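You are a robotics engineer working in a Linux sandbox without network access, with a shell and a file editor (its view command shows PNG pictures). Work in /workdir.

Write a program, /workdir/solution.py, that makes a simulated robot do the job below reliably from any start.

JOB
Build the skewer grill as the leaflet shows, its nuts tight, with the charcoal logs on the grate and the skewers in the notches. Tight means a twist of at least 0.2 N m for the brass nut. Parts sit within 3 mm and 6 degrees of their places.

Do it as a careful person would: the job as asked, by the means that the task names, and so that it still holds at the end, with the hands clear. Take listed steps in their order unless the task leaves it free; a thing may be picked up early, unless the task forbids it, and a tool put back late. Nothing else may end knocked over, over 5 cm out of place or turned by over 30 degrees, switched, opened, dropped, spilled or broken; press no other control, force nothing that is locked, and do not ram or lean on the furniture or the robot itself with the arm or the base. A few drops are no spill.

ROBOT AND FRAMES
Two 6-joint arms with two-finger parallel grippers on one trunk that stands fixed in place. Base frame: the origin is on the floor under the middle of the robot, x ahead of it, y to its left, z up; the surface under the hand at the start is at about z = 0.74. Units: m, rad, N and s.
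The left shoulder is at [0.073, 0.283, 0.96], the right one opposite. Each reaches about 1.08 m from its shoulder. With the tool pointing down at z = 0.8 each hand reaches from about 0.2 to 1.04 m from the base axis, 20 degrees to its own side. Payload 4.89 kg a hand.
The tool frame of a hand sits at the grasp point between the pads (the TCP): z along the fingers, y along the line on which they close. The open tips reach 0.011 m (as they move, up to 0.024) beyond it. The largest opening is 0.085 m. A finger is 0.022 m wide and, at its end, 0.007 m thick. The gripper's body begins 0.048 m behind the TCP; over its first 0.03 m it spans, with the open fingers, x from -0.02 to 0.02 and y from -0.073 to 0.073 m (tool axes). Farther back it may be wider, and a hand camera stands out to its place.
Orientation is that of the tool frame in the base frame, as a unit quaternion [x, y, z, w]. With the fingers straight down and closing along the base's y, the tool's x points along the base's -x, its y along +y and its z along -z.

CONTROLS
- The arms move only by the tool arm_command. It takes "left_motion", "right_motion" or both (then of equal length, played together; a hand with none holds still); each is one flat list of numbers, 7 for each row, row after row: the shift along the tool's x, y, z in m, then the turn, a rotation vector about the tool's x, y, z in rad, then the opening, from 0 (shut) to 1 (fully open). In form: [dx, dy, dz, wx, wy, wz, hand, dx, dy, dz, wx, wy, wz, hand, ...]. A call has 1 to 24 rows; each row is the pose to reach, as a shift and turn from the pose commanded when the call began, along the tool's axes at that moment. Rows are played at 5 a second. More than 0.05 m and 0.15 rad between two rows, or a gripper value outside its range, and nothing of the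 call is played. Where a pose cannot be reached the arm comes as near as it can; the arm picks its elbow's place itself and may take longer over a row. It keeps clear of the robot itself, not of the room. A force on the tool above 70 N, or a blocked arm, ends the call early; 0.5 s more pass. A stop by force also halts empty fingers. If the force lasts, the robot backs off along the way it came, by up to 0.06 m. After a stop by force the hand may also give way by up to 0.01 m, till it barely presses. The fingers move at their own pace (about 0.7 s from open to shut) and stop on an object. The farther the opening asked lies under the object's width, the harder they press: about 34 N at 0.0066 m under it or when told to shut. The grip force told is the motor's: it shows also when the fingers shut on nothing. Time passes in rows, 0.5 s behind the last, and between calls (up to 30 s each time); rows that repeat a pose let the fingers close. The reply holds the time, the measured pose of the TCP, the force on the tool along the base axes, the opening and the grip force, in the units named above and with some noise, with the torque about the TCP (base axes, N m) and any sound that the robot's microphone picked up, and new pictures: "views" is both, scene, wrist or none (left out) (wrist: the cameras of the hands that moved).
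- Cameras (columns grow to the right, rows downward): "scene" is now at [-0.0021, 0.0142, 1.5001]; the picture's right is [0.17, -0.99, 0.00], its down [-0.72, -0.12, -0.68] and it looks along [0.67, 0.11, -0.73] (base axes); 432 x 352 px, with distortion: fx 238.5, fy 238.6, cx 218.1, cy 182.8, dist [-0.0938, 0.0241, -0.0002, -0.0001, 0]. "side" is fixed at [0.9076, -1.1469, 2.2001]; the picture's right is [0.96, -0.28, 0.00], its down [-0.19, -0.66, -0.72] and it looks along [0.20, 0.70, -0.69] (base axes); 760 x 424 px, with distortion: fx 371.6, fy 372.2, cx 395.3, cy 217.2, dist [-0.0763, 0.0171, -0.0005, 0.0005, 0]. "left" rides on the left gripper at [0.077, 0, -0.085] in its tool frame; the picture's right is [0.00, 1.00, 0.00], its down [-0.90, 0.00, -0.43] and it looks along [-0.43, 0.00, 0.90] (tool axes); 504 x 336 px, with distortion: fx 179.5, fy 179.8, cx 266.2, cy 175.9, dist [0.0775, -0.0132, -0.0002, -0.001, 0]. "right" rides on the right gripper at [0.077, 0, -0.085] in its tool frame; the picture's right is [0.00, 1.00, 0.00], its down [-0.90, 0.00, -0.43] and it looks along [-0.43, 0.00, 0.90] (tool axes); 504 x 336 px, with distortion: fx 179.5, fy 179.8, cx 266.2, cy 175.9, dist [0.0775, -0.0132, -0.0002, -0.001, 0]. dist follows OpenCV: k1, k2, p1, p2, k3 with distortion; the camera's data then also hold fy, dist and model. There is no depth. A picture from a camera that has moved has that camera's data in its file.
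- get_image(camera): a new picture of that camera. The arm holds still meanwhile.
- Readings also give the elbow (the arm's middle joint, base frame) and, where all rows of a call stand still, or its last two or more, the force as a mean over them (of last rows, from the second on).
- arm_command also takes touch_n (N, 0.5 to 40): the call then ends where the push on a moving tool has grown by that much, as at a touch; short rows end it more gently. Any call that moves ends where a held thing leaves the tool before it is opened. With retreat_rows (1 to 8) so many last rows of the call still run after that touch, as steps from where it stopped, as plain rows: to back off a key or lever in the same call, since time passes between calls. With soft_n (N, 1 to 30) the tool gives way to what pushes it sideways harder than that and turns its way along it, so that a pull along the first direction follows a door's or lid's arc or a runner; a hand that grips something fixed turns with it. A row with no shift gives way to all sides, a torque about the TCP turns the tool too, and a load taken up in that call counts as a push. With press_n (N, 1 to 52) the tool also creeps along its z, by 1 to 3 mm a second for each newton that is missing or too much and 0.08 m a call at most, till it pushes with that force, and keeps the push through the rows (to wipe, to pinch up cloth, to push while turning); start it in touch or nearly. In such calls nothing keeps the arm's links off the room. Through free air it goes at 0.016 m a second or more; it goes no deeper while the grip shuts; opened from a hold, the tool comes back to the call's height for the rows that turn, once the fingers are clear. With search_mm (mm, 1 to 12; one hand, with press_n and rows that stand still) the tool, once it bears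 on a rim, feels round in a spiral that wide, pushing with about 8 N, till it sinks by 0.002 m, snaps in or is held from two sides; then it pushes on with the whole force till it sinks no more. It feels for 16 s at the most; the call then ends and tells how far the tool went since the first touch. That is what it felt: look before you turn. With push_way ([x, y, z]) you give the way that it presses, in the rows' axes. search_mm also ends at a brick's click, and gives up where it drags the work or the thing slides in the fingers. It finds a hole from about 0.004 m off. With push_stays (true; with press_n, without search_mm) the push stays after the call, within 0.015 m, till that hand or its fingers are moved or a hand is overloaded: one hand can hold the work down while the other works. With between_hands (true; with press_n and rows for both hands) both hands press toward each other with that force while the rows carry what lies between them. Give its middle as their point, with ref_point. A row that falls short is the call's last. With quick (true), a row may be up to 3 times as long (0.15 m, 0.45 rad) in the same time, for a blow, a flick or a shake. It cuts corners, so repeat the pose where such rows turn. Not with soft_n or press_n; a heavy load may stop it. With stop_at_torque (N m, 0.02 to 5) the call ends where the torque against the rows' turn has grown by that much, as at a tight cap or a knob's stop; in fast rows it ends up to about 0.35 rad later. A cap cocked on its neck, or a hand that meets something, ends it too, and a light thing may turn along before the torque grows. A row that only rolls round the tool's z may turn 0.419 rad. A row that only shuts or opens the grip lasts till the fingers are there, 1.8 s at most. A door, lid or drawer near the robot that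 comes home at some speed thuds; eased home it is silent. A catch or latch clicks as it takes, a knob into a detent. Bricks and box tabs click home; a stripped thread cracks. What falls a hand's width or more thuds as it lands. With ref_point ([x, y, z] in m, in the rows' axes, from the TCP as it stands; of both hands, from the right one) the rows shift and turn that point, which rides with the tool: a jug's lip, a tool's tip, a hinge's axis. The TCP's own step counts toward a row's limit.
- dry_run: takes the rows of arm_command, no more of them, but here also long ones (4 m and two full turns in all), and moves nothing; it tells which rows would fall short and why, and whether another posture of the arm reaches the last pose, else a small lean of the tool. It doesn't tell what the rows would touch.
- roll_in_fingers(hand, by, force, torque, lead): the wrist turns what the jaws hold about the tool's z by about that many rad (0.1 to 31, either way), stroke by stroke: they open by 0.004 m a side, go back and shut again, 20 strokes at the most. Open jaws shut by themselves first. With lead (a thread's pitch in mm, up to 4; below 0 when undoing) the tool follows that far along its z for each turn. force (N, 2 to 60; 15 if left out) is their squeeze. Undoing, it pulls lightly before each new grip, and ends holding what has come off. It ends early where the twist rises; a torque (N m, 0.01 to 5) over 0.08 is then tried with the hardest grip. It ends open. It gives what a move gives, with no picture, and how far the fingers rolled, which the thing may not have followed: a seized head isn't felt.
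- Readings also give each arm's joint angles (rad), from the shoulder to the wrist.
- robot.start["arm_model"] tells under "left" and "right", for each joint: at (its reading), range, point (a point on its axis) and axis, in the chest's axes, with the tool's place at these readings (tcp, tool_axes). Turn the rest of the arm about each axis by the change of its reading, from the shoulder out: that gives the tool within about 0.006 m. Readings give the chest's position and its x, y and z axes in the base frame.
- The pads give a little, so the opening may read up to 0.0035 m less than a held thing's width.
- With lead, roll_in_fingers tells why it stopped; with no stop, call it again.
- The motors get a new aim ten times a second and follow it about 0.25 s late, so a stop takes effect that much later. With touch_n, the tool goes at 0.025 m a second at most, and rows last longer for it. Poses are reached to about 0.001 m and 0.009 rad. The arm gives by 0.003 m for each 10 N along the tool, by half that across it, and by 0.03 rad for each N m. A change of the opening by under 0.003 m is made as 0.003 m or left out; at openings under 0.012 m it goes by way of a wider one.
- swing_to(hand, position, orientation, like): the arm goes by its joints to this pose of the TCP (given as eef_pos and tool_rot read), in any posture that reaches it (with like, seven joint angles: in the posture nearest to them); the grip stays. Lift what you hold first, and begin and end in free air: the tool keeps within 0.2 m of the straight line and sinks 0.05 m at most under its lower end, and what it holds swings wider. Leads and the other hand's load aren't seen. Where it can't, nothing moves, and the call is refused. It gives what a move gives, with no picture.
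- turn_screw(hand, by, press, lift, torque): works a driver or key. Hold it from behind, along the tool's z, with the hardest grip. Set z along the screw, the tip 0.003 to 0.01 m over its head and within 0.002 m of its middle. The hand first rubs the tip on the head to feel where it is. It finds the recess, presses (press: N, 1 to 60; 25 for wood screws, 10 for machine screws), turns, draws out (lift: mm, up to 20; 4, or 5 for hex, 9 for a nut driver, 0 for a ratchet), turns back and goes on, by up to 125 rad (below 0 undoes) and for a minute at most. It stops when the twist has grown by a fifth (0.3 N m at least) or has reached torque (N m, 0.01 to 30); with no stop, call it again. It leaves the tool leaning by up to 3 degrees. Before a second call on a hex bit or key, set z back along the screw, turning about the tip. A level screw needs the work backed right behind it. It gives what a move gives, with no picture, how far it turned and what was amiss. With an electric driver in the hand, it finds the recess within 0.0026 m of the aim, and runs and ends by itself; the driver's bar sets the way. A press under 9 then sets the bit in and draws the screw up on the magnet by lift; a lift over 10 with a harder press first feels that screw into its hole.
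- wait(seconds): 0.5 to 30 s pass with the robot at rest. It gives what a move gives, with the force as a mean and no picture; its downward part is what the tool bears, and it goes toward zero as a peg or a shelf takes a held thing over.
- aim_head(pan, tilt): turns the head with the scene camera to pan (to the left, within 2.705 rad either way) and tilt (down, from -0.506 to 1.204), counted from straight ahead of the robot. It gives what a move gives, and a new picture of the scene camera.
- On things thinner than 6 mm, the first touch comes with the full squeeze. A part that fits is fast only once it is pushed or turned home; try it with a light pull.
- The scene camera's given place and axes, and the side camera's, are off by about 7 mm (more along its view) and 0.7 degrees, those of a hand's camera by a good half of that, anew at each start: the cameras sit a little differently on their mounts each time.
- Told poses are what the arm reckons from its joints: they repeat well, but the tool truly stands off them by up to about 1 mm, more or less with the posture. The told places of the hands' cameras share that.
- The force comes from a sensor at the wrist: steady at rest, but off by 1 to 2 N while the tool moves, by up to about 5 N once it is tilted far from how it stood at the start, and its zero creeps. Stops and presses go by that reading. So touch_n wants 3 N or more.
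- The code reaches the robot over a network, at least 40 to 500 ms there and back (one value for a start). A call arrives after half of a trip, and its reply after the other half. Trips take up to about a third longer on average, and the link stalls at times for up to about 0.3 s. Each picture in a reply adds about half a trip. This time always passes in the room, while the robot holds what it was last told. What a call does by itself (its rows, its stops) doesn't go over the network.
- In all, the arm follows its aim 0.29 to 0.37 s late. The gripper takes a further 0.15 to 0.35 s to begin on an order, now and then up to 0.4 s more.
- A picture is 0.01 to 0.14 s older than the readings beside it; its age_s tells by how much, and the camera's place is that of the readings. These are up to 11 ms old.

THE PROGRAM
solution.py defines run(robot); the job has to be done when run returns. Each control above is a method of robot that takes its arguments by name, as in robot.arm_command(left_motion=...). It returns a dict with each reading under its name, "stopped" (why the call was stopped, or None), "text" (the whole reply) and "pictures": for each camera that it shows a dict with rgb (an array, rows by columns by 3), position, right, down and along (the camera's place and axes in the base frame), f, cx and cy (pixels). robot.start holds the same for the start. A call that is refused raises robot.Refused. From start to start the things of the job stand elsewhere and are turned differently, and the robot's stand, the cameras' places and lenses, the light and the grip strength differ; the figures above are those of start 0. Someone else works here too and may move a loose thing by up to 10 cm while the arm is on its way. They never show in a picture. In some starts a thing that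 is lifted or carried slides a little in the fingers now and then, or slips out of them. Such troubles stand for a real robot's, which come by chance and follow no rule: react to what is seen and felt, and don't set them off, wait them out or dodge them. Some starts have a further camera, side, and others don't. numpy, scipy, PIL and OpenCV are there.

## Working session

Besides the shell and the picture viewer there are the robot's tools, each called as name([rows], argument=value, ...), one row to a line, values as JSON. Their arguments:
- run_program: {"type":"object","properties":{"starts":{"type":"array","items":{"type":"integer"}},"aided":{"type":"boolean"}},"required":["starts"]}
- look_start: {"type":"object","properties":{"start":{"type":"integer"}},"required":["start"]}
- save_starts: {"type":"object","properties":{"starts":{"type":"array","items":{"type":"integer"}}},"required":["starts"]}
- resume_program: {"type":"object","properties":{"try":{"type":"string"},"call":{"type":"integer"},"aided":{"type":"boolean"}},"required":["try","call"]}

Start 0 reads:
t: 0.0
left_eef_pos: [0.5049, 0.3287, 1.0197]
left_tool_rot: [0.0, 1.0, 0.0, 0.0]
left_force: [0.0, 0.0, 0.0]
left_ft_torque: [0.0, 0.0, 0.0]
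left_opening: 0.0852
left_grip_force: 0.0
left_joint angles: [-0.098, -0.091, 0.0, 1.977, 1.885, 1.571, -0.098]
left_elbow: [0.022, 0.4089, 1.3831]
right_eef_pos: [0.5573, -0.059, 1.1007]
right_tool_rot: [0.0, 1.0, 0.001, 0.0]
right_force: [0.0, 0.0, 0.0]
right_ft_torque: [0.0, 0.0, 0.0]
right_opening: 0.0852
right_grip_force: 0.1
right_joint angles: [0.408, 0.258, 0.0, 1.384, 1.642, 1.569, 0.408]
right_elbow: [0.1571, -0.3708, 1.371]
chest position: [-0.0001, -0.0001, 0.9598]
chest axes: [[1.0, 0.0, 0.0], [0.0, 1.0, 0.0], [0.0, 0.0, 1.0]]
head pan, tilt: [0.168, 0.822]
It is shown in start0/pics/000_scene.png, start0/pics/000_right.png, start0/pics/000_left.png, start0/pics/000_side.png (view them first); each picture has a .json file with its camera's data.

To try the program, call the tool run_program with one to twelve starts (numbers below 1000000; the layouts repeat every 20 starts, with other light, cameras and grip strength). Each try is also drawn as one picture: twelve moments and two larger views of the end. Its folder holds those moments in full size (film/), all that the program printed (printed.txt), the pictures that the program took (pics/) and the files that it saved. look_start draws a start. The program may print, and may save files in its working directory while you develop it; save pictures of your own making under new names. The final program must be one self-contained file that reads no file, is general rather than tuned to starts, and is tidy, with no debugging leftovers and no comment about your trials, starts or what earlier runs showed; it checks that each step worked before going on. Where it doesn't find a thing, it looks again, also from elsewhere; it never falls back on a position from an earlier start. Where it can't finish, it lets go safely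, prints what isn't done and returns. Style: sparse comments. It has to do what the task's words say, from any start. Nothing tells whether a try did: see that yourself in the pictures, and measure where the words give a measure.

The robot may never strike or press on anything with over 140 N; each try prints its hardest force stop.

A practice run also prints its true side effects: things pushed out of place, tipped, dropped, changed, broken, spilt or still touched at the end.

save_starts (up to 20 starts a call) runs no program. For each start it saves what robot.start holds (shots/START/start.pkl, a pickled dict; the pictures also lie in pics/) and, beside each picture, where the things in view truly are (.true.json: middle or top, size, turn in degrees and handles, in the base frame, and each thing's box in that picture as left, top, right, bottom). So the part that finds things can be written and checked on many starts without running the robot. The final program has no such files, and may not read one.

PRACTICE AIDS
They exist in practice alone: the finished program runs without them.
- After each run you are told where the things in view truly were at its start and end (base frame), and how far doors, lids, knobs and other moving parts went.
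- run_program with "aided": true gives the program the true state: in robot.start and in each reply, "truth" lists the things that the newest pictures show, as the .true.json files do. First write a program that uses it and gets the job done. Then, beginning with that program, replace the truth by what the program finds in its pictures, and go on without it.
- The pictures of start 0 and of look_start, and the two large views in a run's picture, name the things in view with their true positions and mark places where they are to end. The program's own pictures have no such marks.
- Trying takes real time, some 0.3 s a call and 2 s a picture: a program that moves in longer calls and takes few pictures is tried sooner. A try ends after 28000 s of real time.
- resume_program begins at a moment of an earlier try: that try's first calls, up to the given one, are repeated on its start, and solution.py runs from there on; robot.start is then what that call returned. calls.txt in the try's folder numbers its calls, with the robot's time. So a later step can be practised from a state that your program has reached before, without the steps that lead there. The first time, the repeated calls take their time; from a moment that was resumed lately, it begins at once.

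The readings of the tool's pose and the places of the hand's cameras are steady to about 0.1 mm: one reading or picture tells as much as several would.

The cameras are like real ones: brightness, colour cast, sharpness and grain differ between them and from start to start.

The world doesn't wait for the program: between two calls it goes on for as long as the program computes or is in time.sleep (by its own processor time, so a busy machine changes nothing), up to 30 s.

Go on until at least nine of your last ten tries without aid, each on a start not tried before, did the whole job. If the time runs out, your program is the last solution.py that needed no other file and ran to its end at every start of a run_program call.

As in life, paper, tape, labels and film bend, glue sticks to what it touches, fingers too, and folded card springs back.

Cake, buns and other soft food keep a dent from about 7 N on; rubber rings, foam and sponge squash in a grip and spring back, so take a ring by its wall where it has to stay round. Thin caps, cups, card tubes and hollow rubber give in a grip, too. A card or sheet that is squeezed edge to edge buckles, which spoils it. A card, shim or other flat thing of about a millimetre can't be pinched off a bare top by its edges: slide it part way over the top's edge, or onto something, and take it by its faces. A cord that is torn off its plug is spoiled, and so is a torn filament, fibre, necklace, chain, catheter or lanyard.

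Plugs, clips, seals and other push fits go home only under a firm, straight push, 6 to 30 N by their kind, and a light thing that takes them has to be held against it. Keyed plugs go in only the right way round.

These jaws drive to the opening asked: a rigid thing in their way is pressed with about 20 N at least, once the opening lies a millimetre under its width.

```bash
cd /workdir; ls -laR . | head -50; nproc; free -g; python3 -c "import cv2, numpy, scipy; print(cv2.__version__, numpy.__version__, scipy.__version__)"; python3 --version
```

```text
.:
total 16
drwxr-xr-x  4 agent agent 4096 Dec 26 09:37 .
drwxr-xr-x 22 root  root  4096 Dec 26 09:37 ..
drwxr-xr-x  2 agent agent 4096 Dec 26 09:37 pics
drwxr-xr-x  3 agent agent 4096 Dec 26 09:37 start0

./pics:
total 8
drwxr-xr-x 2 agent agent 4096 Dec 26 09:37 .
drwxr-xr-x 4 agent agent 4096 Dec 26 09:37 ..

./start0:
total 12
drwxr-xr-x 3 agent agent 4096 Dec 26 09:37 .
drwxr-xr-x 4 agent agent 4096 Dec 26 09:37 ..
drwxr-xr-x 2 agent agent 4096 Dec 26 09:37 pics

./start0/pics:
total 1396
drwxr-xr-x 2 agent agent   4096 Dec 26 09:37 .
drwxr-xr-x 3 agent agent   4096 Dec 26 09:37 ..
-rw-r--r-- 1 agent agent    271 Jan  1  1970 000_left.json
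-rw-r--r-- 1 agent agent 285833 Jan  1  1970 000_left.png
-rw-r--r-- 1 agent agent    272 Jan  1  1970 000_right.json
-rw-r--r-- 1 agent agent 294549 Jan  1  1970 000_right.png
-rw-r--r-- 1 agent agent    278 Jan  1  1970 000_scene.json
-rw-r--r-- 1 agent agent 285913 Jan  1  1970 000_scene.png
-rw-r--r-- 1 agent agent    277 Jan  1  1970 000_side.json
-rw-r--r-- 1 agent agent 535438 Jan  1  1970 000_side.png
2
               total        used        free      shared  buff/cache   available
Mem:               3           0           3           0           0           3
Swap:              0           0           0
4.12.0 2.3.5 1.16.1
Python 3.13.15
```

View /workdir/start0/pics/000_scene.png

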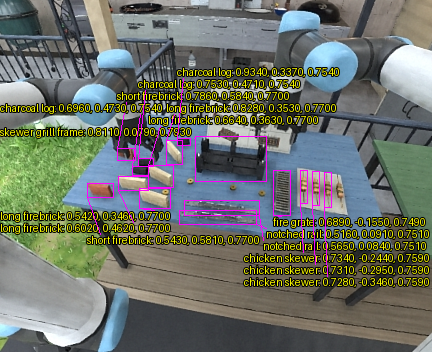

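View /workdir/start0/pics/000_right.png

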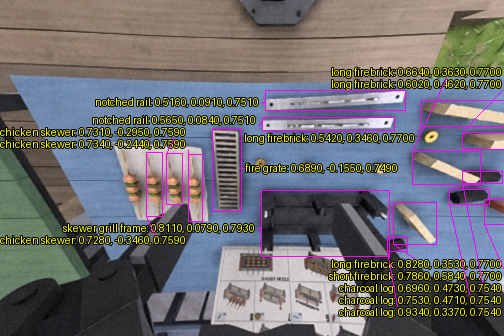

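View /workdir/start0/pics/000_left.png

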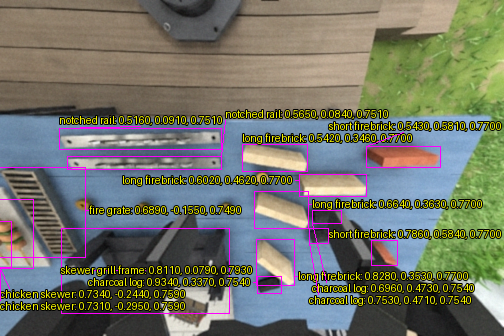

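View /workdir/start0/pics/000_side.png

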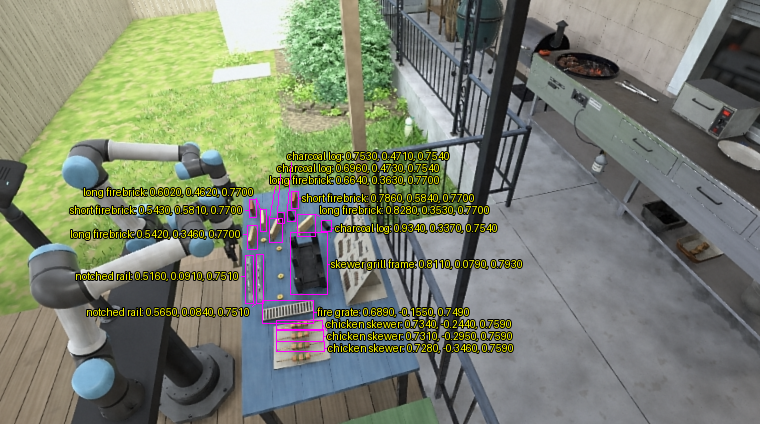

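save_starts(starts=[0,1,2,3,4,5,6,7,8,9,10,11,12,13,14,15,16,17,18,19])

```text
shots/0: start.pkl, pics/000_scene.true.json, pics/000_right.true.json, pics/000_left.true.json, pics/000_side.true.json
shots/1: start.pkl, pics/000_scene.true.json, pics/000_right.true.json, pics/000_left.true.json, pics/000_side.true.json
shots/2: start.pkl, pics/000_scene.true.json, pics/000_right.true.json, pics/000_left.true.json, pics/000_side.true.json
shots/3: start.pkl, pics/000_scene.true.json, pics/000_right.true.json, pics/000_left.true.json, pics/000_side.true.json
shots/4: start.pkl, pics/000_scene.true.json, pics/000_right.true.json, pics/000_left.true.json, pics/000_side.true.json
shots/5: start.pkl, pics/000_scene.true.json, pics/000_right.true.json, pics/000_left.true.json, pics/000_side.true.json
shots/6: start.pkl, pics/000_scene.true.json, pics/000_right.true.json, pics/000_left.true.json, pics/000_side.true.json
shots/7: start.pkl, pics/000_scene.true.json, pics/000_right.true.json, pics/000_left.true.json, pics/000_side.true.json
shots/8: start.pkl, pics/000_scene.true.json, pics/000_right.true.json, pics/000_left.true.json, pics/000_side.true.json
shots/9: start.pkl, pics/000_scene.true.json, pics/000_right.true.json, pics/000_left.true.json, pics/000_side.true.json
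shots/10: start.pkl, pics/000_scene.true.json, pics/000_right.true.json, pics/000_left.true.json, pics/000_side.true.json
shots/11: start.pkl, pics/000_scene.true.json, pics/000_right.true.json, pics/000_left.true.json, pics/000_side.true.json
shots/12: start.pkl, pics/000_scene.true.json, pics/000_right.true.json, pics/000_left.true.json, pics/000_side.true.json
shots/13: start.pkl, pics/000_scene.true.json, pics/000_right.true.json, pics/000_left.true.json, pics/000_side.true.json
shots/14: start.pkl, pics/000_scene.true.json, pics/000_right.true.json, pics/000_left.true.json, pics/000_side.true.json
shots/15: start.pkl, pics/000_scene.true.json, pics/000_right.true.json, pics/000_left.true.json, pics/000_side.true.json
shots/16: start.pkl, pics/000_scene.true.json, pics/000_right.true.json, pics/000_left.true.json, pics/000_side.true.json
shots/17: start.pkl, pics/000_scene.true.json, pics/000_right.true.json, pics/000_left.true.json, pics/000_side.true.json
shots/18: start.pkl, pics/000_scene.true.json, pics/000_right.true.json, pics/000_left.true.json, pics/000_side.true.json
shots/19: start.pkl, pics/000_scene.true.json, pics/000_right.true.json, pics/000_left.true.json, pics/000_side.true.json
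```

```bash
cd /workdir; cat start0/pics/*.json; ls shots | head -30; ls -R shots/0
```

```text
{"position": [0.4271, 0.328, 1.1044], "right": [-0.0008, 1.0, 0.0005], "down": [0.903, 0.0005, 0.4295], "along": [0.4295, 0.0007, -0.903], "f": 179.5, "cx": 266.2, "cy": 175.9, "fy": 179.8, "dist": [0.0775, -0.0132, -0.0002, -0.001, 0], "model": "radial", "age_s": 0.031}{"position": [0.479, -0.0578, 1.1866], "right": [-0.001, 1.0, 0.0008], "down": [0.9028, 0.0006, 0.4301], "along": [0.4301, 0.0012, -0.9028], "f": 179.5, "cx": 266.2, "cy": 175.9, "fy": 179.8, "dist": [0.0775, -0.0132, -0.0002, -0.001, 0], "model": "radial", "age_s": 0.02}{"position": [-0.0021, 0.0142, 1.5001], "right": [0.1668, -0.986, 0.0], "down": [-0.7226, -0.1222, -0.6804], "along": [0.6709, 0.1135, -0.7328], "f": 238.5, "cx": 218.1, "cy": 182.8, "fy": 238.6, "dist": [-0.0938, 0.0241, -0.0002, -0.0001, 0], "model": "radial", "age_s": 0.045}{"position": [0.9076, -1.1469, 2.2001], "right": [0.9602, -0.2794, 0.0], "down": [-0.1925, -0.6614, -0.7249], "along": [0.2026, 0.696, -0.6889], "f": 371.6, "cx": 395.3, "cy": 217.2, "fy": 372.2, "dist": [-0.0763, 0.0171, -0.0005, 0.0005, 0], "model": "radial", "age_s": 0.076}0
1
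10
11
12
13
14
15
16
17
18
19
2
3
4
5
6
7
8
9
shots/0:
pics
start.pkl

shots/0/pics:
000_left.json
000_left.png
000_left.true.json
000_right.json
000_right.png
000_right.true.json
000_scene.json
000_scene.png
000_scene.true.json
000_side.json
000_side.png
000_side.true.json
```

```bash
cd /workdir; cat shots/0/pics/000_scene.true.json; echo; cat shots/0/pics/000_right.true.json; echo; python3 -c "
import pickle
s=pickle.load(open('shots/0/start.pkl','rb'))
for k,v in s.items():
    if k=='pictures':
        for c,p in v.items(): print(c,{a:(b if a!='rgb' else b.shape) for a,b in p.items()})
    else: print(k,':',v)
"
```

```text
{"time_s": 0.0, "things": [{"name": "skewer grill frame", "centre": [0.811, 0.079, 0.793], "size": [0.295, 0.141, 0.106], "yaw": 90.0, "tilt": 0, "foot_top_z": [0.74, 0.846], "box": [195, 136, 266, 181]}, {"name": "long firebrick", "centre": [0.542, 0.346, 0.77], "size": [0.116, 0.018, 0.06], "yaw": 80.0, "tilt": 0, "foot_top_z": [0.74, 0.8], "box": [139, 188, 170, 208]}, {"name": "long firebrick", "centre": [0.602, 0.462, 0.77], "size": [0.116, 0.018, 0.06], "yaw": 91.0, "tilt": 0, "foot_top_z": [0.74, 0.8], "box": [118, 176, 148, 190]}, {"name": "long firebrick", "centre": [0.664, 0.363, 0.77], "size": [0.116, 0.018, 0.06], "yaw": 67.0, "tilt": 0, "foot_top_z": [0.74, 0.8], "box": [148, 165, 173, 187]}, {"name": "long firebrick", "centre": [0.828, 0.353, 0.77], "size": [0.116, 0.018, 0.06], "yaw": -136.0, "tilt": 0, "foot_top_z": [0.74, 0.8], "box": [166, 140, 182, 164]}, {"name": "short firebrick", "centre": [0.543, 0.581, 0.77], "size": [0.089, 0.018, 0.06], "yaw": 92.0, "tilt": 0, "foot_top_z": [0.74, 0.8], "box": [87, 183, 113, 197]}, {"name": "short firebrick", "centre": [0.786, 0.584, 0.77], "size": [0.089, 0.018, 0.06], "yaw": 78.0, "tilt":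 0, "foot_top_z": [0.74, 0.8], "box": [117, 148, 135, 160]}, {"name": "fire grate", "centre": [0.689, -0.155, 0.749], "size": [0.225, 0.058, 0.018], "yaw": -3.0, "tilt": 0, "foot_top_z": [0.74, 0.758], "box": [273, 170, 290, 215]}, {"name": "charcoal log", "centre": [0.696, 0.473, 0.754], "size": [0.028, 0.032, 0.06], "yaw": 90.0, "tilt": 90, "foot_top_z": [0.74, 0.768], "box": [132, 166, 148, 175]}, {"name": "charcoal log", "centre": [0.753, 0.471, 0.754], "size": [0.028, 0.032, 0.06], "yaw": -32.0, "tilt": 90, "foot_top_z": [0.74, 0.768], "box": [138, 158, 153, 166]}, {"name": "charcoal log", "centre": [0.934, 0.337, 0.754], "size": [0.028, 0.032, 0.06], "yaw": -35.0, "tilt": 90, "foot_top_z": [0.74, 0.768], "box": [177, 138, 190, 145]}, {"name": "notched rail", "centre": [0.516, 0.091, 0.751], "size": [0.296, 0.022, 0.022], "yaw": -88.0, "tilt": 0, "foot_top_z": [0.74, 0.762], "box": [179, 210, 256, 224]}, {"name": "notched rail", "centre": [0.565, 0.084, 0.751], "size": [0.296, 0.022, 0.022], "yaw": -89.0, "tilt": 0, "foot_top_z": [0.74, 0.762], "box": [184, 200, 259, 215]}, {"name": "chicken skewer", "centre": [0.734, -0.244, 0.759], "size": [0.023, 0.023, 0.2], "yaw": -93.0, "tilt": 90, "foot_top_z": [0.748, 0.771], "box": [300, 170, 307, 203]}, {"name": "chicken skewer", "centre": [0.731, -0.295, 0.759], "size": [0.023, 0.023, 0.2], "yaw": -92.0, "tilt": 90, "foot_top_z": [0.748, 0.771], "box": [312, 171, 319, 205]}, {"name": "chicken skewer", "centre": [0.728, -0.346, 0.759], "size": [0.023, 0.023, 0.2], "yaw": -95.0, "tilt": 90, "foot_top_z": [0.748, 0.771], "box": [324, 172, 331, 207]}]}
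{"time_s": 0.0, "things": [{"name": "skewer grill frame", "centre": [0.811, 0.079, 0.793], "size": [0.295, 0.141, 0.106], "yaw": 90.0, "tilt": 0, "foot_top_z": [0.74, 0.846], "box": [261, 190, 389, 256]}, {"name": "long firebrick", "centre": [0.542, 0.346, 0.77], "size": [0.116, 0.018, 0.06], "yaw": 80.0, "tilt": 0, "foot_top_z": [0.74, 0.8], "box": [421, 100, 510, 126]}, {"name": "long firebrick", "centre": [0.602, 0.462, 0.77], "size": [0.116, 0.018, 0.06], "yaw": 91.0, "tilt": 0, "foot_top_z": [0.74, 0.8], "box": [462, 132, 543, 149]}, {"name": "long firebrick", "centre": [0.664, 0.363, 0.77], "size": [0.116, 0.018, 0.06], "yaw": 67.0, "tilt": 0, "foot_top_z": [0.74, 0.8], "box": [412, 151, 480, 184]}, {"name": "long firebrick", "centre": [0.828, 0.353, 0.77], "size": [0.116, 0.018, 0.06], "yaw": -136.0, "tilt": 0, "foot_top_z": [0.74, 0.8], "box": [393, 202, 436, 244]}, {"name": "short firebrick", "centre": [0.543, 0.581, 0.77], "size": [0.089, 0.018, 0.06], "yaw": 92.0, "tilt": 0, "foot_top_z": [0.74, 0.8]}, {"name": "short firebrick", "centre": [0.786, 0.584, 0.77], "size": [0.089, 0.018, 0.06], "yaw": 78.0, "tilt": 0, "foot_top_z": [0.74, 0.8], "box": [484, 199, 543, 224]}, {"name": "fire grate", "centre": [0.689, -0.155, 0.749], "size": [0.225, 0.058, 0.018], "yaw": -3.0, "tilt": 0, "foot_top_z": [0.74, 0.758], "box": [212, 128, 241, 211]}, {"name": "charcoal log", "centre": [0.696, 0.473, 0.754], "size": [0.028, 0.032, 0.06], "yaw": 90.0, "tilt": 90, "foot_top_z": [0.74, 0.768], "box": [462, 171, 502, 183]}, {"name": "charcoal log", "centre": [0.753, 0.471, 0.754], "size": [0.028, 0.032, 0.06], "yaw": -32.0, "tilt": 90, "foot_top_z": [0.74, 0.768], "box": [449, 189, 489, 204]}, {"name": "charcoal log", "centre": [0.934, 0.337, 0.754], "size": [0.028, 0.032, 0.06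], "yaw": -35.0, "tilt": 90, "foot_top_z": [0.74, 0.768], "box": [387, 237, 407, 251]}, {"name": "notched rail", "centre": [0.516, 0.091, 0.751], "size": [0.296, 0.022, 0.022], "yaw": -88.0, "tilt": 0, "foot_top_z": [0.74, 0.762], "box": [265, 90, 405, 110]}, {"name": "notched rail", "centre": [0.565, 0.084, 0.751], "size": [0.296, 0.022, 0.022], "yaw": -89.0, "tilt": 0, "foot_top_z": [0.74, 0.762], "box": [262, 117, 394, 130]}, {"name": "chicken skewer", "centre": [0.734, -0.244, 0.759], "size": [0.023, 0.023, 0.2], "yaw": -93.0, "tilt": 90, "foot_top_z": [0.748, 0.771], "box": [188, 154, 202, 221]}, {"name": "chicken skewer", "centre": [0.731, -0.295, 0.759], "size": [0.023, 0.023, 0.2], "yaw": -92.0, "tilt": 90, "foot_top_z": [0.748, 0.771], "box": [166, 153, 182, 204]}, {"name": "chicken skewer", "centre": [0.728, -0.346, 0.759], "size": [0.023, 0.023, 0.2], "yaw": -95.0, "tilt": 90, "foot_top_z": [0.748, 0.771], "box": [146, 152, 162, 216]}]}
stopped : None
text : t: 0.0
left_eef_pos: [0.5049, 0.3287, 1.0197]
left_tool_rot: [0.0, 1.0, 0.0, 0.0]
left_force: [0.0, 0.0, 0.0]
left_ft_torque: [0.0, 0.0, 0.0]
left_opening: 0.0852
left_grip_force: 0.0
left_joint angles: [-0.098, -0.091, 0.0, 1.977, 1.885, 1.571, -0.098]
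left_elbow: [0.022, 0.4089, 1.3831]
right_eef_pos: [0.5573, -0.059, 1.1007]
right_tool_rot: [0.0, 1.0, 0.001, 0.0]
right_force: [0.0, 0.0, 0.0]
right_ft_torque: [0.0, 0.0, 0.0]
right_opening: 0.0852
right_grip_force: 0.1
right_joint angles: [0.408, 0.258, 0.0, 1.384, 1.642, 1.569, 0.408]
right_elbow: [0.1571, -0.3708, 1.371]
chest position: [-0.0001, -0.0001, 0.9598]
chest axes: [[1.0, 0.0, 0.0], [0.0, 1.0, 0.0], [0.0, 0.0, 1.0]]
head pan, tilt: [0.168, 0.822]
t : 0.0
left_eef_pos : [0.5049, 0.3287, 1.0197]
left_tool_rot : [0.0, 1.0, 0.0, 0.0]
left_force : [0.0, 0.0, 0.0]
left_ft_torque : [0.0, 0.0, 0.0]
left_opening : 0.0852
left_grip_force : 0.0
left_joint angles : [-0.098, -0.091, 0.0, 1.977, 1.885, 1.571, -0.098]
left_elbow : [0.022, 0.4089, 1.3831]
right_eef_pos : [0.5573, -0.059, 1.1007]
right_tool_rot : [0.0, 1.0, 0.001, 0.0]
right_force : [0.0, 0.0, 0.0]
right_ft_torque : [0.0, 0.0, 0.0]
right_opening : 0.0852
right_grip_force : 0.1
right_joint angles : [0.408, 0.258, 0.0, 1.384, 1.642, 1.569, 0.408]
right_elbow : [0.1571, -0.3708, 1.371]
chest position : [-0.0001, -0.0001, 0.9598]
chest axes : [[1.0, 0.0, 0.0], [0.0, 1.0, 0.0], [0.0, 0.0, 1.0]]
head pan, tilt : [0.168, 0.822]
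scene {'position': array([-0.0021,  0.0142,  1.5001]), 'right': array([ 0.1668, -0.986 ,  0.    ]), 'down': array([-0.7226, -0.1222, -0.6804]), 'along': array([ 0.6709,  0.1135, -0.7328]), 'f': 238.5, 'cx': 218.1, 'cy': 182.8, 'fy': 238.6, 'dist': array([-0.0938,  0.0241, -0.0002, -0.0001,  0.    ]), 'model': 'radial', 'age_s': 0.045, 'rgb': (352, 432, 3)}
right {'position': array([ 0.479 , -0.0578,  1.1866]), 'right': array([-1.e-03,  1.e+00,  8.e-04]), 'down': array([9.028e-01, 6.000e-04, 4.301e-01]), 'along': array([ 0.4301,  0.0012, -0.9028]), 'f': 179.5, 'cx': 266.2, 'cy': 175.9, 'fy': 179.8, 'dist': array([ 0.0775, -0.0132, -0.0002, -0.001 ,  0.    ]), 'model': 'radial', 'age_s': 0.02, 'rgb': (336, 504, 3)}
left {'position': array([0.4271, 0.328 , 1.1044]), 'right': array([-8.e-04,  1.e+00,  5.e-04]), 'down': array([9.030e-01, 5.000e-04, 4.295e-01]), 'along': array([ 4.295e-01,  7.000e-04, -9.030e-01]), 'f': 179.5, 'cx': 266.2, 'cy': 175.9, 'fy': 179.8, 'dist': array([ 0.0775, -0.0132, -0.0002, -0.001 ,  0.    ]), 'model': 'radial', 'age_s': 0.031, 'rgb': (336, 504, 3)}
side {'position': array([ 0.9076, -1.1469,  2.2001]), 'right': array([ 0.9602, -0.2794,  0.    ]), 'down': array([-0.1925, -0.6614, -0.7249]), 'along': array([ 0.2026,  0.696 , -0.6889]), 'f': 371.6, 'cx': 395.3, 'cy': 217.2, 'fy': 372.2, 'dist': array([-0.0763,  0.0171, -0.0005,  0.0005,  0.    ]), 'model': 'radial', 'age_s': 0.076, 'rgb': (424, 760, 3)}
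arm_model : {'left': {'at': [-0.09687, -0.09163, 0.0, 1.97746, 1.88565, 1.57167, -0.09721], 'range': [[-2.96706, 2.96706], [-1.65806, 1.95477], [0.0, 0.0], [0.03491, 2.86234], [-1.15192, 4.76475], [-2.96706, 2.96706], [-3.05433, 3.05433]], 'point': [[0.06, 0.42, 0.0], [0.0734, 0.2826, 0.0], [0.0734, 0.2826, 0.0], [0.022, 0.4093, 0.4232], [0.3929, 0.4453, 0.3017], [0.4052, 0.3189, 0.3017], [0.5047, 0.3287, 0.2017]], 'axis': [[0.0, 0.0, -1.0], [-0.0968, 0.9953, 0.0], [0.0, 0.0, 0.0], [-0.0968, 0.9953, 0.0], [0.0968, -0.9953, 0.0], [0.9953, 0.0968, -0.0002], [0.0003, -0.0008, 1.0]], 'slides': [False, False, False, False, False, False, False], 'tcp': [0.5047, 0.3288, 0.0597], 'tool_axes': [[-1.0, 0.0004, 0.0003], [0.0004, 1.0, 0.0008], [-0.0003, 0.0008, -1.0]]}, 'right': {'at': [0.40788, 0.25831, 0.0, 1.38422, 1.64323, 1.56957, 0.40823], 'range': [[-2.96706, 2.96706], [-1.65806, 1.95477], [0.0, 0.0], [0.03491, 2.86234], [-1.15192, 4.76475], [-2.96706, 2.96706], [-3.05433, 3.05433]], 'point': [[0.06, -0.42, 0.0], [0.0053, -0.2933, 0.0], [0.0053, -0.2933, 0.0], [0.1569, -0.3705, 0.4109], [0.5158, -0.2154, 0.3829], [0.4654, -0.0989, 0.3829], [0.5572, -0.0591, 0.2829]], 'axis': [[0.0, 0.0, 1.0], [-0.3966, 0.918, 0.0], [0.0, 0.0, 0.0], [-0.3966, 0.918, 0.0], [0.3966, -0.918, 0.0], [-0.918, -0.3966, -0.0007], [0.0002, 0.0014, -1.0]], 'slides': [False, False, False, False, False, False, False], 'tcp': [0.5573, -0.0589, 0.1409], 'tool_axes': [[-1.0, 0.0004, -0.0002], [0.0004, 1.0, 0.0014], [0.0002, 0.0014, -1.0]]}}
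```

```bash
cd /workdir; mkdir -p view; cat > up.py <<'E'
import sys, cv2
src,dst=sys.argv[1],sys.argv[2]
k=float(sys.argv[3]) if len(sys.argv)>3 else 3
im=cv2.imread(src)
if len(sys.argv)>4:
    x0,y0,x1,y1=map(int,sys.argv[4:8]); im=im[y0:y1,x0:x1]
cv2.imwrite(dst,cv2.resize(im,None,fx=k,fy=k,interpolation=cv2.INTER_CUBIC))
E
python3 up.py shots/0/pics/000_right.png view/a.png 3; python3 up.py shots/0/pics/000_scene.png view/b.png 4 50 80 400 280;  python3 up.py shots/0/pics/000_left.png view/c.png 3
```

```text
(no output)
```

View /workdir/view/a.png

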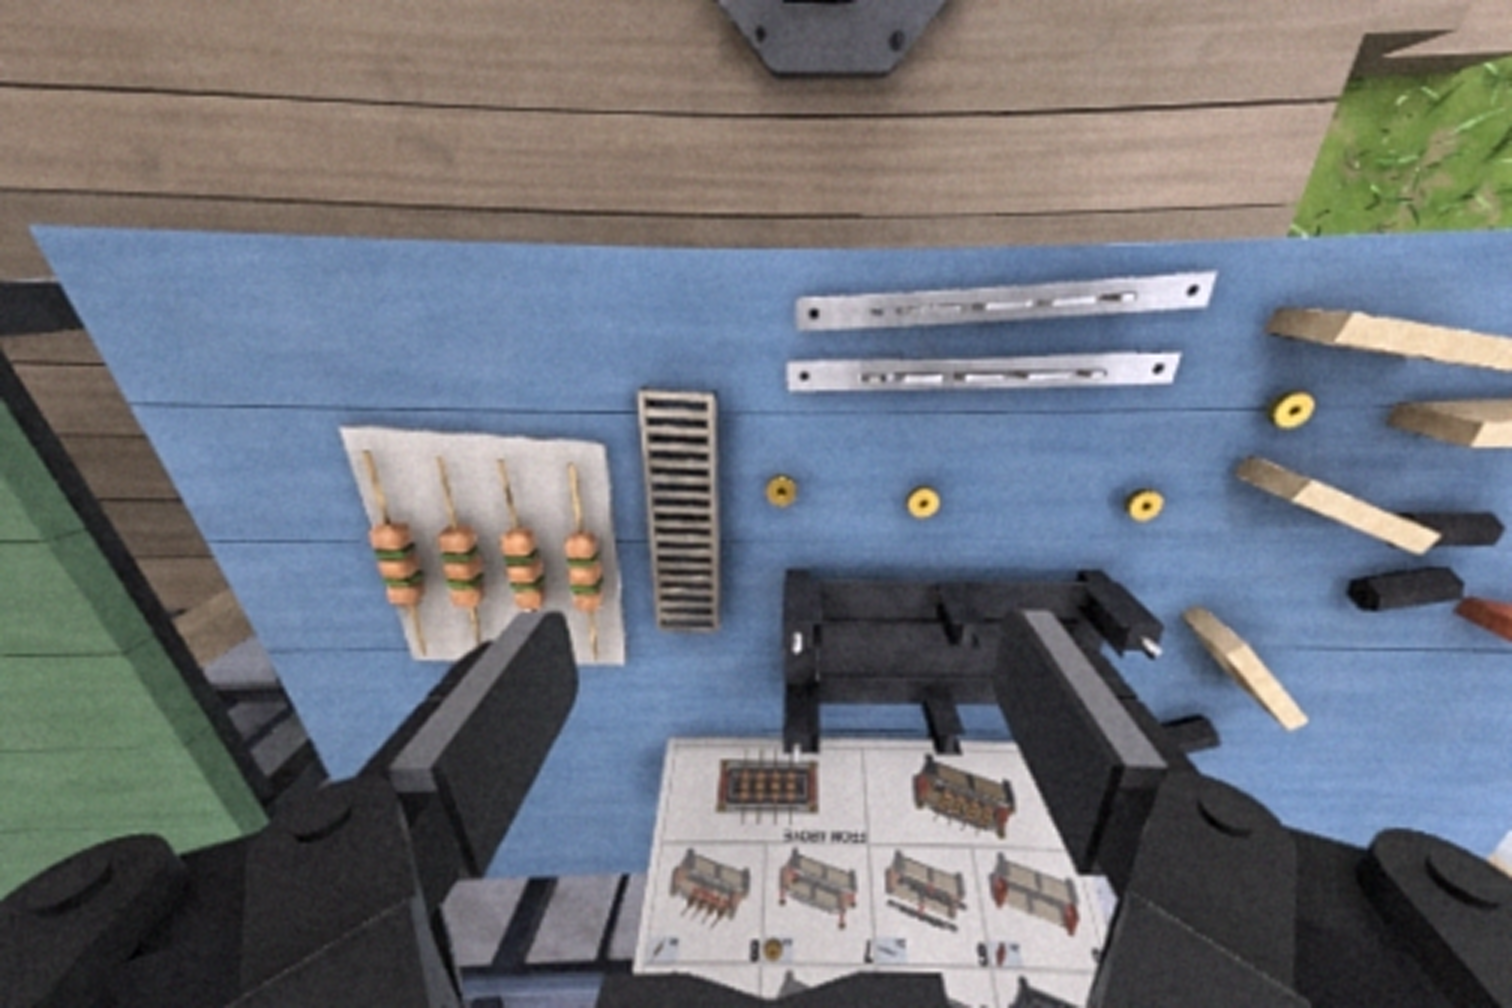

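View /workdir/view/b.png

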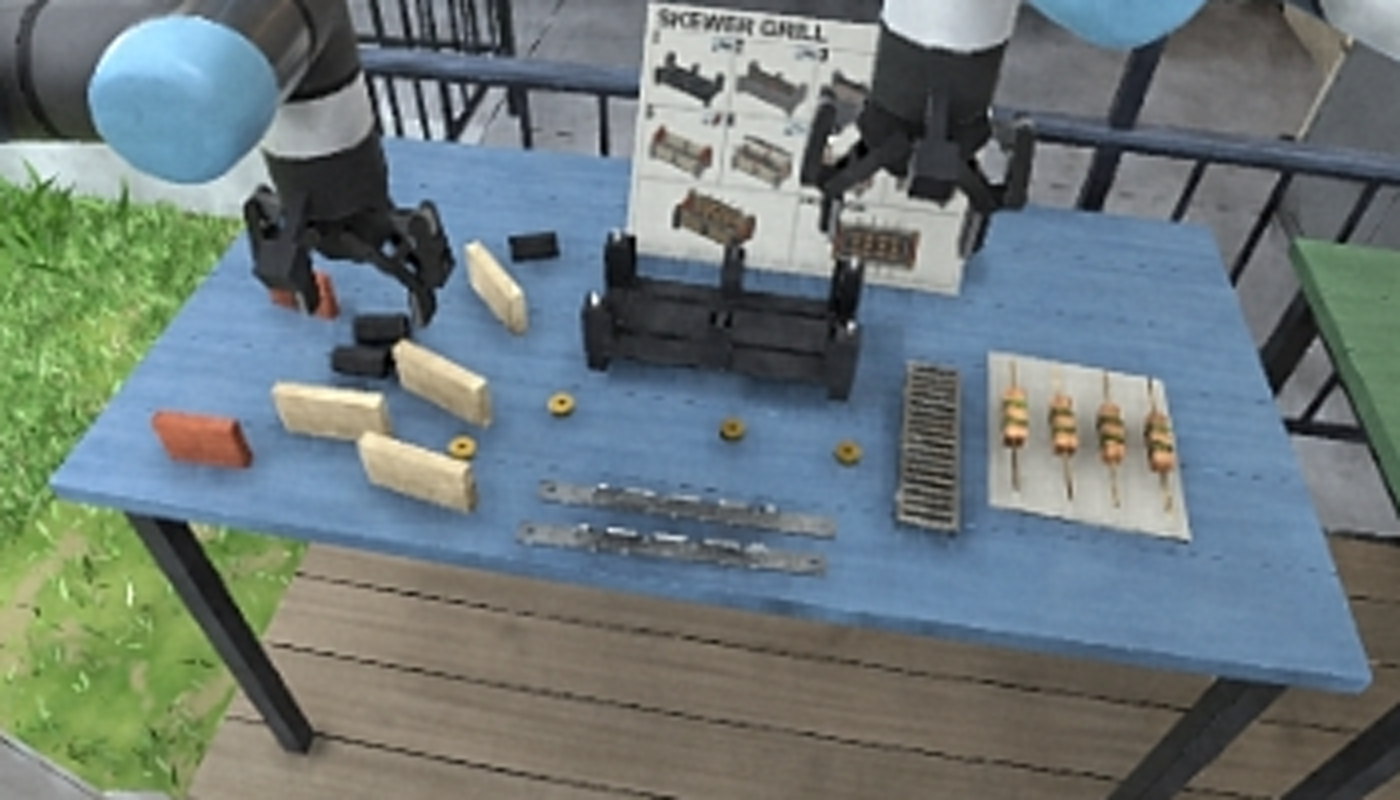

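View /workdir/view/c.png

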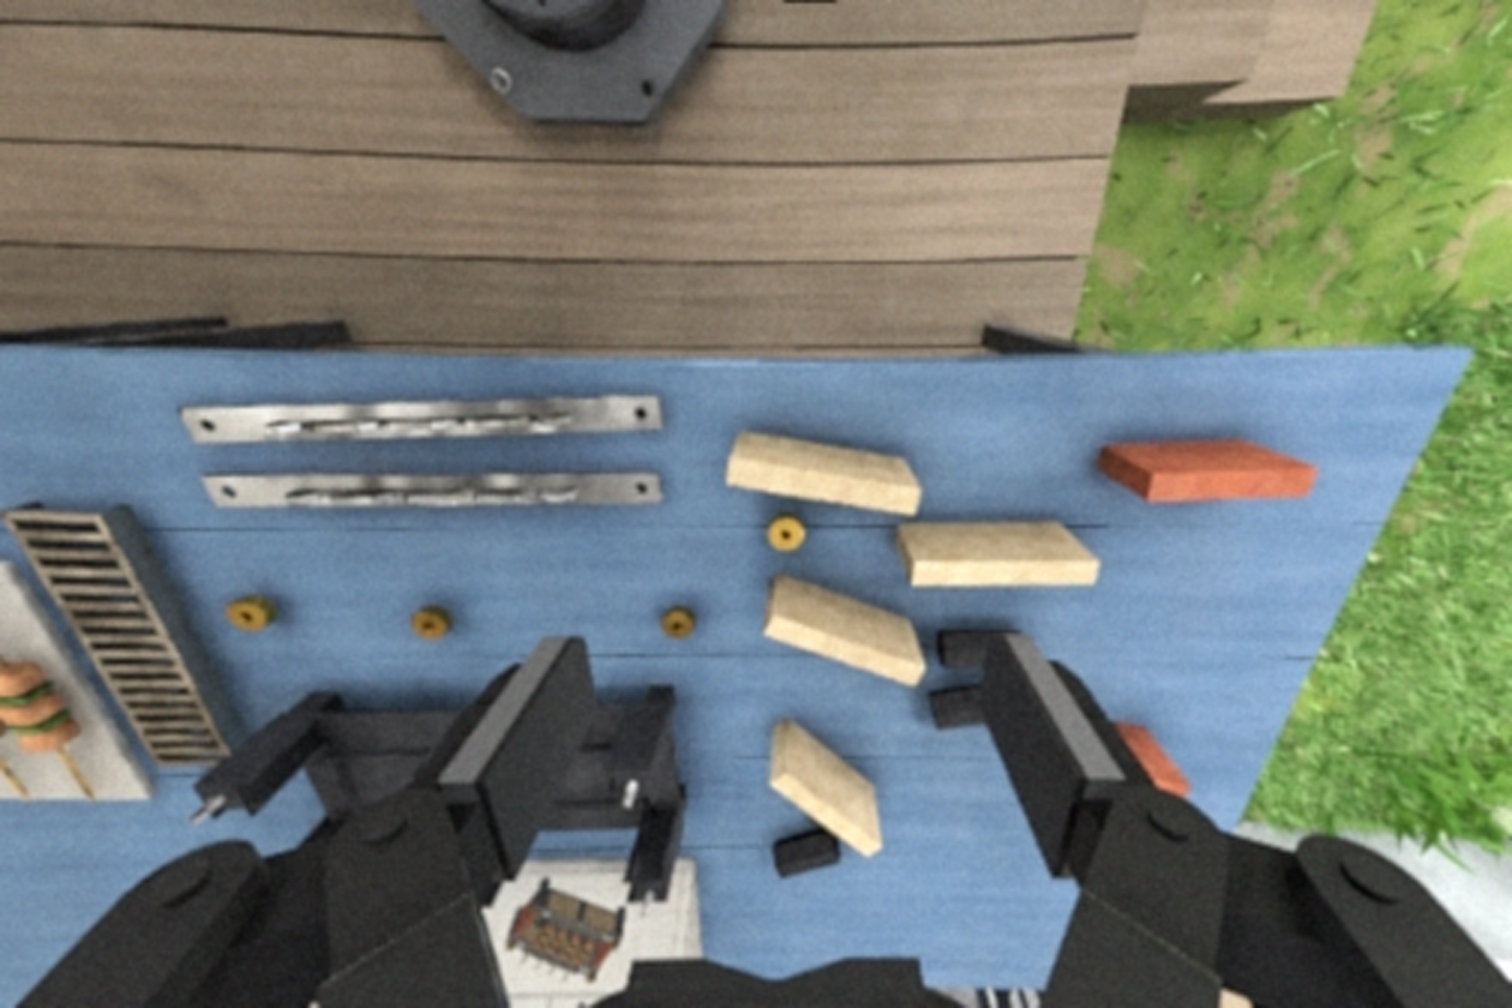

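```bash
cd /workdir; cat > mont.py <<'E'
import cv2, numpy as np, sys
for part in range(2):
    ims=[]
    for s in range(part*10,part*10+10):
        im=cv2.imread(f'shots/{s}/pics/000_scene.png')
        im=cv2.resize(im[60:290],None,fx=1.5,fy=1.5,interpolation=cv2.INTER_CUBIC)
        cv2.putText(im,str(s),(5,25),0,0.9,(0,0,255),2)
        ims.append(im)
    ims+= [np.zeros_like(ims[0])]*2
    cv2.imwrite(f'view/m{part}.png',np.vstack([np.hstack(ims[i:i+3]) for i in range(0,12,3)]))
E
python3 mont.py
python3 - <<'E'
import json,glob,pickle
for s in range(20):
    th={}
    for f in glob.glob(f'/workdir/shots/{s}/pics/*.true.json'):
        for t in json.load(open(f))['things']:
            th[(t['name'],tuple(t['centre']))]=t
    st=pickle.load(open(f'/workdir/shots/{s}/start.pkl','rb'))
    from collections import Counter
    c=Counter(k[0] for k in th)
    fr=[t for t in th.values() if 'frame' in t['name']][0]
    print(s,fr['centre'],fr['size'],fr['yaw'],fr['foot_top_z'],dict(c).values(), st['left_eef_pos'],st['right_eef_pos'],st['chest position'],list(st['pictures']))
    print('    ',{t['name']:t['size'] for t in th.values()})
E
```

```text
0 [0.811, 0.079, 0.793] [0.295, 0.141, 0.106] 90.0 [0.74, 0.846] dict_values([1, 4, 2, 1, 3, 2, 3]) [0.5049, 0.3287, 1.0197] [0.5573, -0.059, 1.1007] [-0.0001, -0.0001, 0.9598] ['scene', 'right', 'left', 'side']
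     {'skewer grill frame': [0.295, 0.141, 0.106], 'long firebrick': [0.116, 0.018, 0.06], 'short firebrick': [0.089, 0.018, 0.06], 'fire grate': [0.225, 0.058, 0.018], 'charcoal log': [0.028, 0.032, 0.06], 'notched rail': [0.296, 0.022, 0.022], 'chicken skewer': [0.023, 0.023, 0.2]}
1 [0.81, 0.14, 0.793] [0.295, 0.141, 0.106] -90.0 [0.74, 0.846] dict_values([1, 4, 2, 1, 3, 2, 3]) [0.6551, 0.4367, 1.094] [0.5515, -0.1012, 1.0163] [0.0001, -0.0001, 0.9599] ['scene', 'right', 'left', 'side']
     {'skewer grill frame': [0.295, 0.141, 0.106], 'long firebrick': [0.116, 0.018, 0.06], 'short firebrick': [0.089, 0.018, 0.06], 'fire grate': [0.225, 0.058, 0.018], 'charcoal log': [0.028, 0.032, 0.06], 'notched rail': [0.296, 0.022, 0.022], 'chicken skewer': [0.023, 0.023, 0.2]}
2 [0.71, -0.06, 0.793] [0.295, 0.141, 0.106] -90.0 [0.74, 0.846] dict_values([1, 4, 2, 1, 3, 2, 3]) [0.5185, 0.214, 1.1202] [0.5397, -0.2825, 1.0238] [0.0002, -0.0001, 0.9599] ['scene', 'right', 'left', 'side']
     {'skewer grill frame': [0.295, 0.141, 0.106], 'long firebrick': [0.116, 0.018, 0.06], 'short firebrick': [0.089, 0.018, 0.06], 'fire grate': [0.225, 0.058, 0.018], 'charcoal log': [0.028, 0.032, 0.06], 'notched rail': [0.296, 0.022, 0.022], 'chicken skewer': [0.023, 0.023, 0.2]}
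3 [0.653, -0.021, 0.793] [0.295, 0.141, 0.106] -84.0 [0.74, 0.846] dict_values([1, 4, 2, 1, 3, 2, 3]) [0.556, 0.2654, 1.041] [0.5331, -0.2609, 1.0308] [-0.0, 0.0001, 0.9599] ['scene', 'right', 'left', 'side']
     {'skewer grill frame': [0.295, 0.141, 0.106], 'long firebrick': [0.116, 0.018, 0.06], 'short firebrick': [0.089, 0.018, 0.06], 'fire grate': [0.225, 0.058, 0.018], 'charcoal log': [0.028, 0.032, 0.06], 'notched rail': [0.296, 0.022, 0.022], 'chicken skewer': [0.023, 0.023, 0.2]}
4 [0.668, -0.064, 0.793] [0.295, 0.141, 0.106] -87.0 [0.74, 0.846] dict_values([1, 4, 2, 1, 3, 2, 3]) [0.5081, 0.2371, 1.1021] [0.6302, -0.3591, 1.0235] [0.0001, -0.0001, 0.96] ['scene', 'right', 'left', 'side']
     {'skewer grill frame': [0.295, 0.141, 0.106], 'long firebrick': [0.116, 0.018, 0.06], 'short firebrick': [0.089, 0.018, 0.06], 'fire grate': [0.225, 0.058, 0.018], 'charcoal log': [0.028, 0.032, 0.06], 'notched rail': [0.296, 0.022, 0.022], 'chicken skewer': [0.023, 0.023, 0.2]}
5 [0.71, 0.09, 0.793] [0.295, 0.141, 0.106] -90.0 [0.74, 0.846] dict_values([1, 4, 2, 1, 3, 2, 3]) [0.5896, 0.2798, 1.0754] [0.6035, -0.2293, 1.119] [-0.0, 0.0001, 0.9602] ['scene', 'right', 'left', 'side']
     {'skewer grill frame': [0.295, 0.141, 0.106], 'long firebrick': [0.116, 0.018, 0.06], 'short firebrick': [0.089, 0.018, 0.06], 'fire grate': [0.225, 0.058, 0.018], 'charcoal log': [0.028, 0.032, 0.06], 'notched rail': [0.296, 0.022, 0.022], 'chicken skewer': [0.023, 0.023, 0.2]}
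6 [0.751, 0.123, 0.793] [0.295, 0.141, 0.106] 91.0 [0.74, 0.846] dict_values([1, 4, 2, 1, 3, 2, 3]) [0.5001, 0.2535, 1.0993] [0.5382, -0.1546, 1.1033] [-0.0002, -0.0, 0.9603] ['scene', 'right', 'left', 'side']
     {'skewer grill frame': [0.295, 0.141, 0.106], 'long firebrick': [0.116, 0.018, 0.06], 'short firebrick': [0.089, 0.018, 0.06], 'fire grate': [0.225, 0.058, 0.018], 'charcoal log': [0.028, 0.032, 0.06], 'notched rail': [0.296, 0.022, 0.022], 'chicken skewer': [0.023, 0.023, 0.2]}
7 [0.663, 0.044, 0.793] [0.295, 0.141, 0.106] -91.0 [0.74, 0.846] dict_values([1, 4, 2, 1, 3, 2, 3]) [0.6076, 0.4511, 1.0234] [0.5913, -0.1531, 1.0349] [0.0001, 0.0001, 0.9601] ['scene', 'right', 'left', 'side']
     {'skewer grill frame': [0.295, 0.141, 0.106], 'long firebrick': [0.116, 0.018, 0.06], 'short firebrick': [0.089, 0.018, 0.06], 'fire grate': [0.225, 0.058, 0.018], 'charcoal log': [0.028, 0.032, 0.06], 'notched rail': [0.296, 0.022, 0.022], 'chicken skewer': [0.023, 0.023, 0.2]}
8 [0.671, 0.151, 0.793] [0.295, 0.141, 0.106] 169.0 [0.74, 0.846] dict_values([1, 4, 2, 1, 3, 2, 3]) [0.5308, 0.3611, 1.0916] [0.5494, -0.1121, 1.0263] [-0.0001, -0.0, 0.96] ['scene', 'right', 'left', 'side']
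     {'skewer grill frame': [0.295, 0.141, 0.106], 'long firebrick': [0.116, 0.018, 0.06], 'short firebrick': [0.089, 0.018, 0.06], 'fire grate': [0.225, 0.058, 0.018], 'charcoal log': [0.028, 0.032, 0.06], 'notched rail': [0.296, 0.022, 0.022], 'chicken skewer': [0.023, 0.023, 0.2]}
9 [0.819, 0.077, 0.793] [0.295, 0.141, 0.106] 95.0 [0.74, 0.846] dict_values([1, 4, 2, 1, 3, 2, 3]) [0.6483, 0.4666, 1.0361] [0.5349, -0.1673, 1.1203] [0.0001, -0.0002, 0.9601] ['scene', 'right', 'left', 'side']
     {'skewer grill frame': [0.295, 0.141, 0.106], 'long firebrick': [0.116, 0.018, 0.06], 'short firebrick': [0.089, 0.018, 0.06], 'fire grate': [0.225, 0.058, 0.018], 'charcoal log': [0.028, 0.032, 0.06], 'notched rail': [0.296, 0.022, 0.022], 'chicken skewer': [0.023, 0.023, 0.2]}
10 [0.71, -0.06, 0.793] [0.295, 0.141, 0.106] -90.0 [0.74, 0.846] dict_values([1, 4, 2, 1, 3, 2, 3]) [0.5429, 0.1393, 1.0162] [0.5018, -0.2485, 1.0475] [-0.0001, 0.0, 0.9599] ['scene', 'right', 'left', 'side']
     {'skewer grill frame': [0.295, 0.141, 0.106], 'long firebrick': [0.116, 0.018, 0.06], 'short firebrick': [0.089, 0.018, 0.06], 'fire grate': [0.225, 0.058, 0.018], 'charcoal log': [0.028, 0.032, 0.06], 'notched rail': [0.296, 0.022, 0.022], 'chicken skewer': [0.023, 0.023, 0.2]}
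11 [0.729, -0.007, 0.793] [0.295, 0.141, 0.106] -95.0 [0.74, 0.846] dict_values([1, 4, 2, 1, 3, 2, 3]) [0.6028, 0.2032, 1.0324] [0.5793, -0.2252, 1.1196] [0.0, 0.0, 0.9599] ['scene', 'right', 'left', 'side']
     {'skewer grill frame': [0.295, 0.141, 0.106], 'long firebrick': [0.116, 0.018, 0.06], 'short firebrick': [0.089, 0.018, 0.06], 'fire grate': [0.225, 0.058, 0.018], 'charcoal log': [0.028, 0.032, 0.06], 'notched rail': [0.296, 0.022, 0.022], 'chicken skewer': [0.023, 0.023, 0.2]}
12 [0.623, 0.09, 0.793] [0.295, 0.141, 0.106] -101.0 [0.74, 0.846] dict_values([1, 4, 2, 1, 3, 2, 3]) [0.5774, 0.3303, 1.1051] [0.5568, -0.0663, 1.0434] [-0.0, 0.0001, 0.9601] ['scene', 'right', 'left', 'side']
     {'skewer grill frame': [0.295, 0.141, 0.106], 'long firebrick': [0.116, 0.018, 0.06], 'short firebrick': [0.089, 0.018, 0.06], 'fire grate': [0.225, 0.058, 0.018], 'charcoal log': [0.028, 0.032, 0.06], 'notched rail': [0.296, 0.022, 0.022], 'chicken skewer': [0.023, 0.023, 0.2]}
13 [0.844, 0.085, 0.793] [0.295, 0.141, 0.106] 94.0 [0.74, 0.846] dict_values([1, 4, 2, 1, 3, 2, 3]) [0.5164, 0.3424, 1.0896] [0.5378, -0.1573, 1.0498] [-0.0001, -0.0, 0.9599] ['scene', 'right', 'left', 'side']
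     {'skewer grill frame': [0.295, 0.141, 0.106], 'long firebrick': [0.116, 0.018, 0.06], 'short firebrick': [0.089, 0.018, 0.06], 'fire grate': [0.225, 0.058, 0.018], 'charcoal log': [0.028, 0.032, 0.06], 'notched rail': [0.296, 0.022, 0.022], 'chicken skewer': [0.023, 0.023, 0.2]}
14 [0.81, 0.09, 0.793] [0.295, 0.141, 0.106] -90.0 [0.74, 0.846] dict_values([1, 4, 2, 1, 3, 2, 3]) [0.5937, 0.3776, 1.0973] [0.5437, -0.1335, 1.0817] [0.0, 0.0, 0.9601] ['scene', 'right', 'left', 'side']
     {'skewer grill frame': [0.295, 0.141, 0.106], 'long firebrick': [0.116, 0.018, 0.06], 'short firebrick': [0.089, 0.018, 0.06], 'fire grate': [0.225, 0.058, 0.018], 'charcoal log': [0.028, 0.032, 0.06], 'notched rail': [0.296, 0.022, 0.022], 'chicken skewer': [0.023, 0.023, 0.2]}
15 [0.619, 0.15, 0.793] [0.295, 0.141, 0.106] -92.0 [0.74, 0.846] dict_values([1, 4, 2, 1, 3, 2, 3]) [0.588, 0.5, 1.0351] [0.559, -0.0438, 1.0297] [-0.0002, 0.0, 0.96] ['scene', 'right', 'left', 'side']
     {'skewer grill frame': [0.295, 0.141, 0.106], 'long firebrick': [0.116, 0.018, 0.06], 'short firebrick': [0.089, 0.018, 0.06], 'fire grate': [0.225, 0.058, 0.018], 'charcoal log': [0.028, 0.032, 0.06], 'notched rail': [0.296, 0.022, 0.022], 'chicken skewer': [0.023, 0.023, 0.2]}
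16 [0.81, 0.09, 0.793] [0.295, 0.141, 0.106] -90.0 [0.74, 0.846] dict_values([1, 4, 2, 1, 3, 2, 3]) [0.5702, 0.2922, 1.1054] [0.5478, -0.1192, 1.0284] [0.0001, 0.0002, 0.96] ['scene', 'right', 'left', 'side']
     {'skewer grill frame': [0.295, 0.141, 0.106], 'long firebrick': [0.116, 0.018, 0.06], 'short firebrick': [0.089, 0.018, 0.06], 'fire grate': [0.225, 0.058, 0.018], 'charcoal log': [0.028, 0.032, 0.06], 'notched rail': [0.296, 0.022, 0.022], 'chicken skewer': [0.023, 0.023, 0.2]}
17 [0.66, -0.06, 0.793] [0.295, 0.141, 0.106] -90.0 [0.74, 0.846] dict_values([1, 4, 2, 1, 3, 2, 3]) [0.5481, 0.118, 1.0658] [0.6423, -0.4061, 1.0708] [0.0001, 0.0, 0.96] ['scene', 'right', 'left', 'side']
     {'skewer grill frame': [0.295, 0.141, 0.106], 'long firebrick': [0.116, 0.018, 0.06], 'short firebrick': [0.089, 0.018, 0.06], 'fire grate': [0.225, 0.058, 0.018], 'charcoal log': [0.028, 0.032, 0.06], 'notched rail': [0.296, 0.022, 0.022], 'chicken skewer': [0.023, 0.023, 0.2]}
18 [0.692, 0.031, 0.793] [0.295, 0.141, 0.106] -95.0 [0.74, 0.846] dict_values([1, 4, 2, 1, 3, 2, 3]) [0.6286, 0.4007, 1.0428] [0.5757, -0.1779, 1.043] [0.0, -0.0001, 0.9599] ['scene', 'right', 'left', 'side']
     {'skewer grill frame': [0.295, 0.141, 0.106], 'long firebrick': [0.116, 0.018, 0.06], 'short firebrick': [0.089, 0.018, 0.06], 'fire grate': [0.225, 0.058, 0.018], 'charcoal log': [0.028, 0.032, 0.06], 'notched rail': [0.296, 0.022, 0.022], 'chicken skewer': [0.023, 0.023, 0.2]}
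19 [0.603, 0.032, 0.793] [0.295, 0.141, 0.106] -88.0 [0.74, 0.846] dict_values([1, 4, 2, 1, 3, 2, 3]) [0.6434, 0.3954, 1.082] [0.5236, -0.2, 1.1078] [-0.0001, -0.0, 0.96] ['scene', 'right', 'left', 'side']
     {'skewer grill frame': [0.295, 0.141, 0.106], 'long firebrick': [0.116, 0.018, 0.06], 'short firebrick': [0.089, 0.018, 0.06], 'fire grate': [0.225, 0.058, 0.018], 'charcoal log': [0.028, 0.032, 0.06], 'notched rail': [0.296, 0.022, 0.022], 'chicken skewer': [0.023, 0.023, 0.2]}
```

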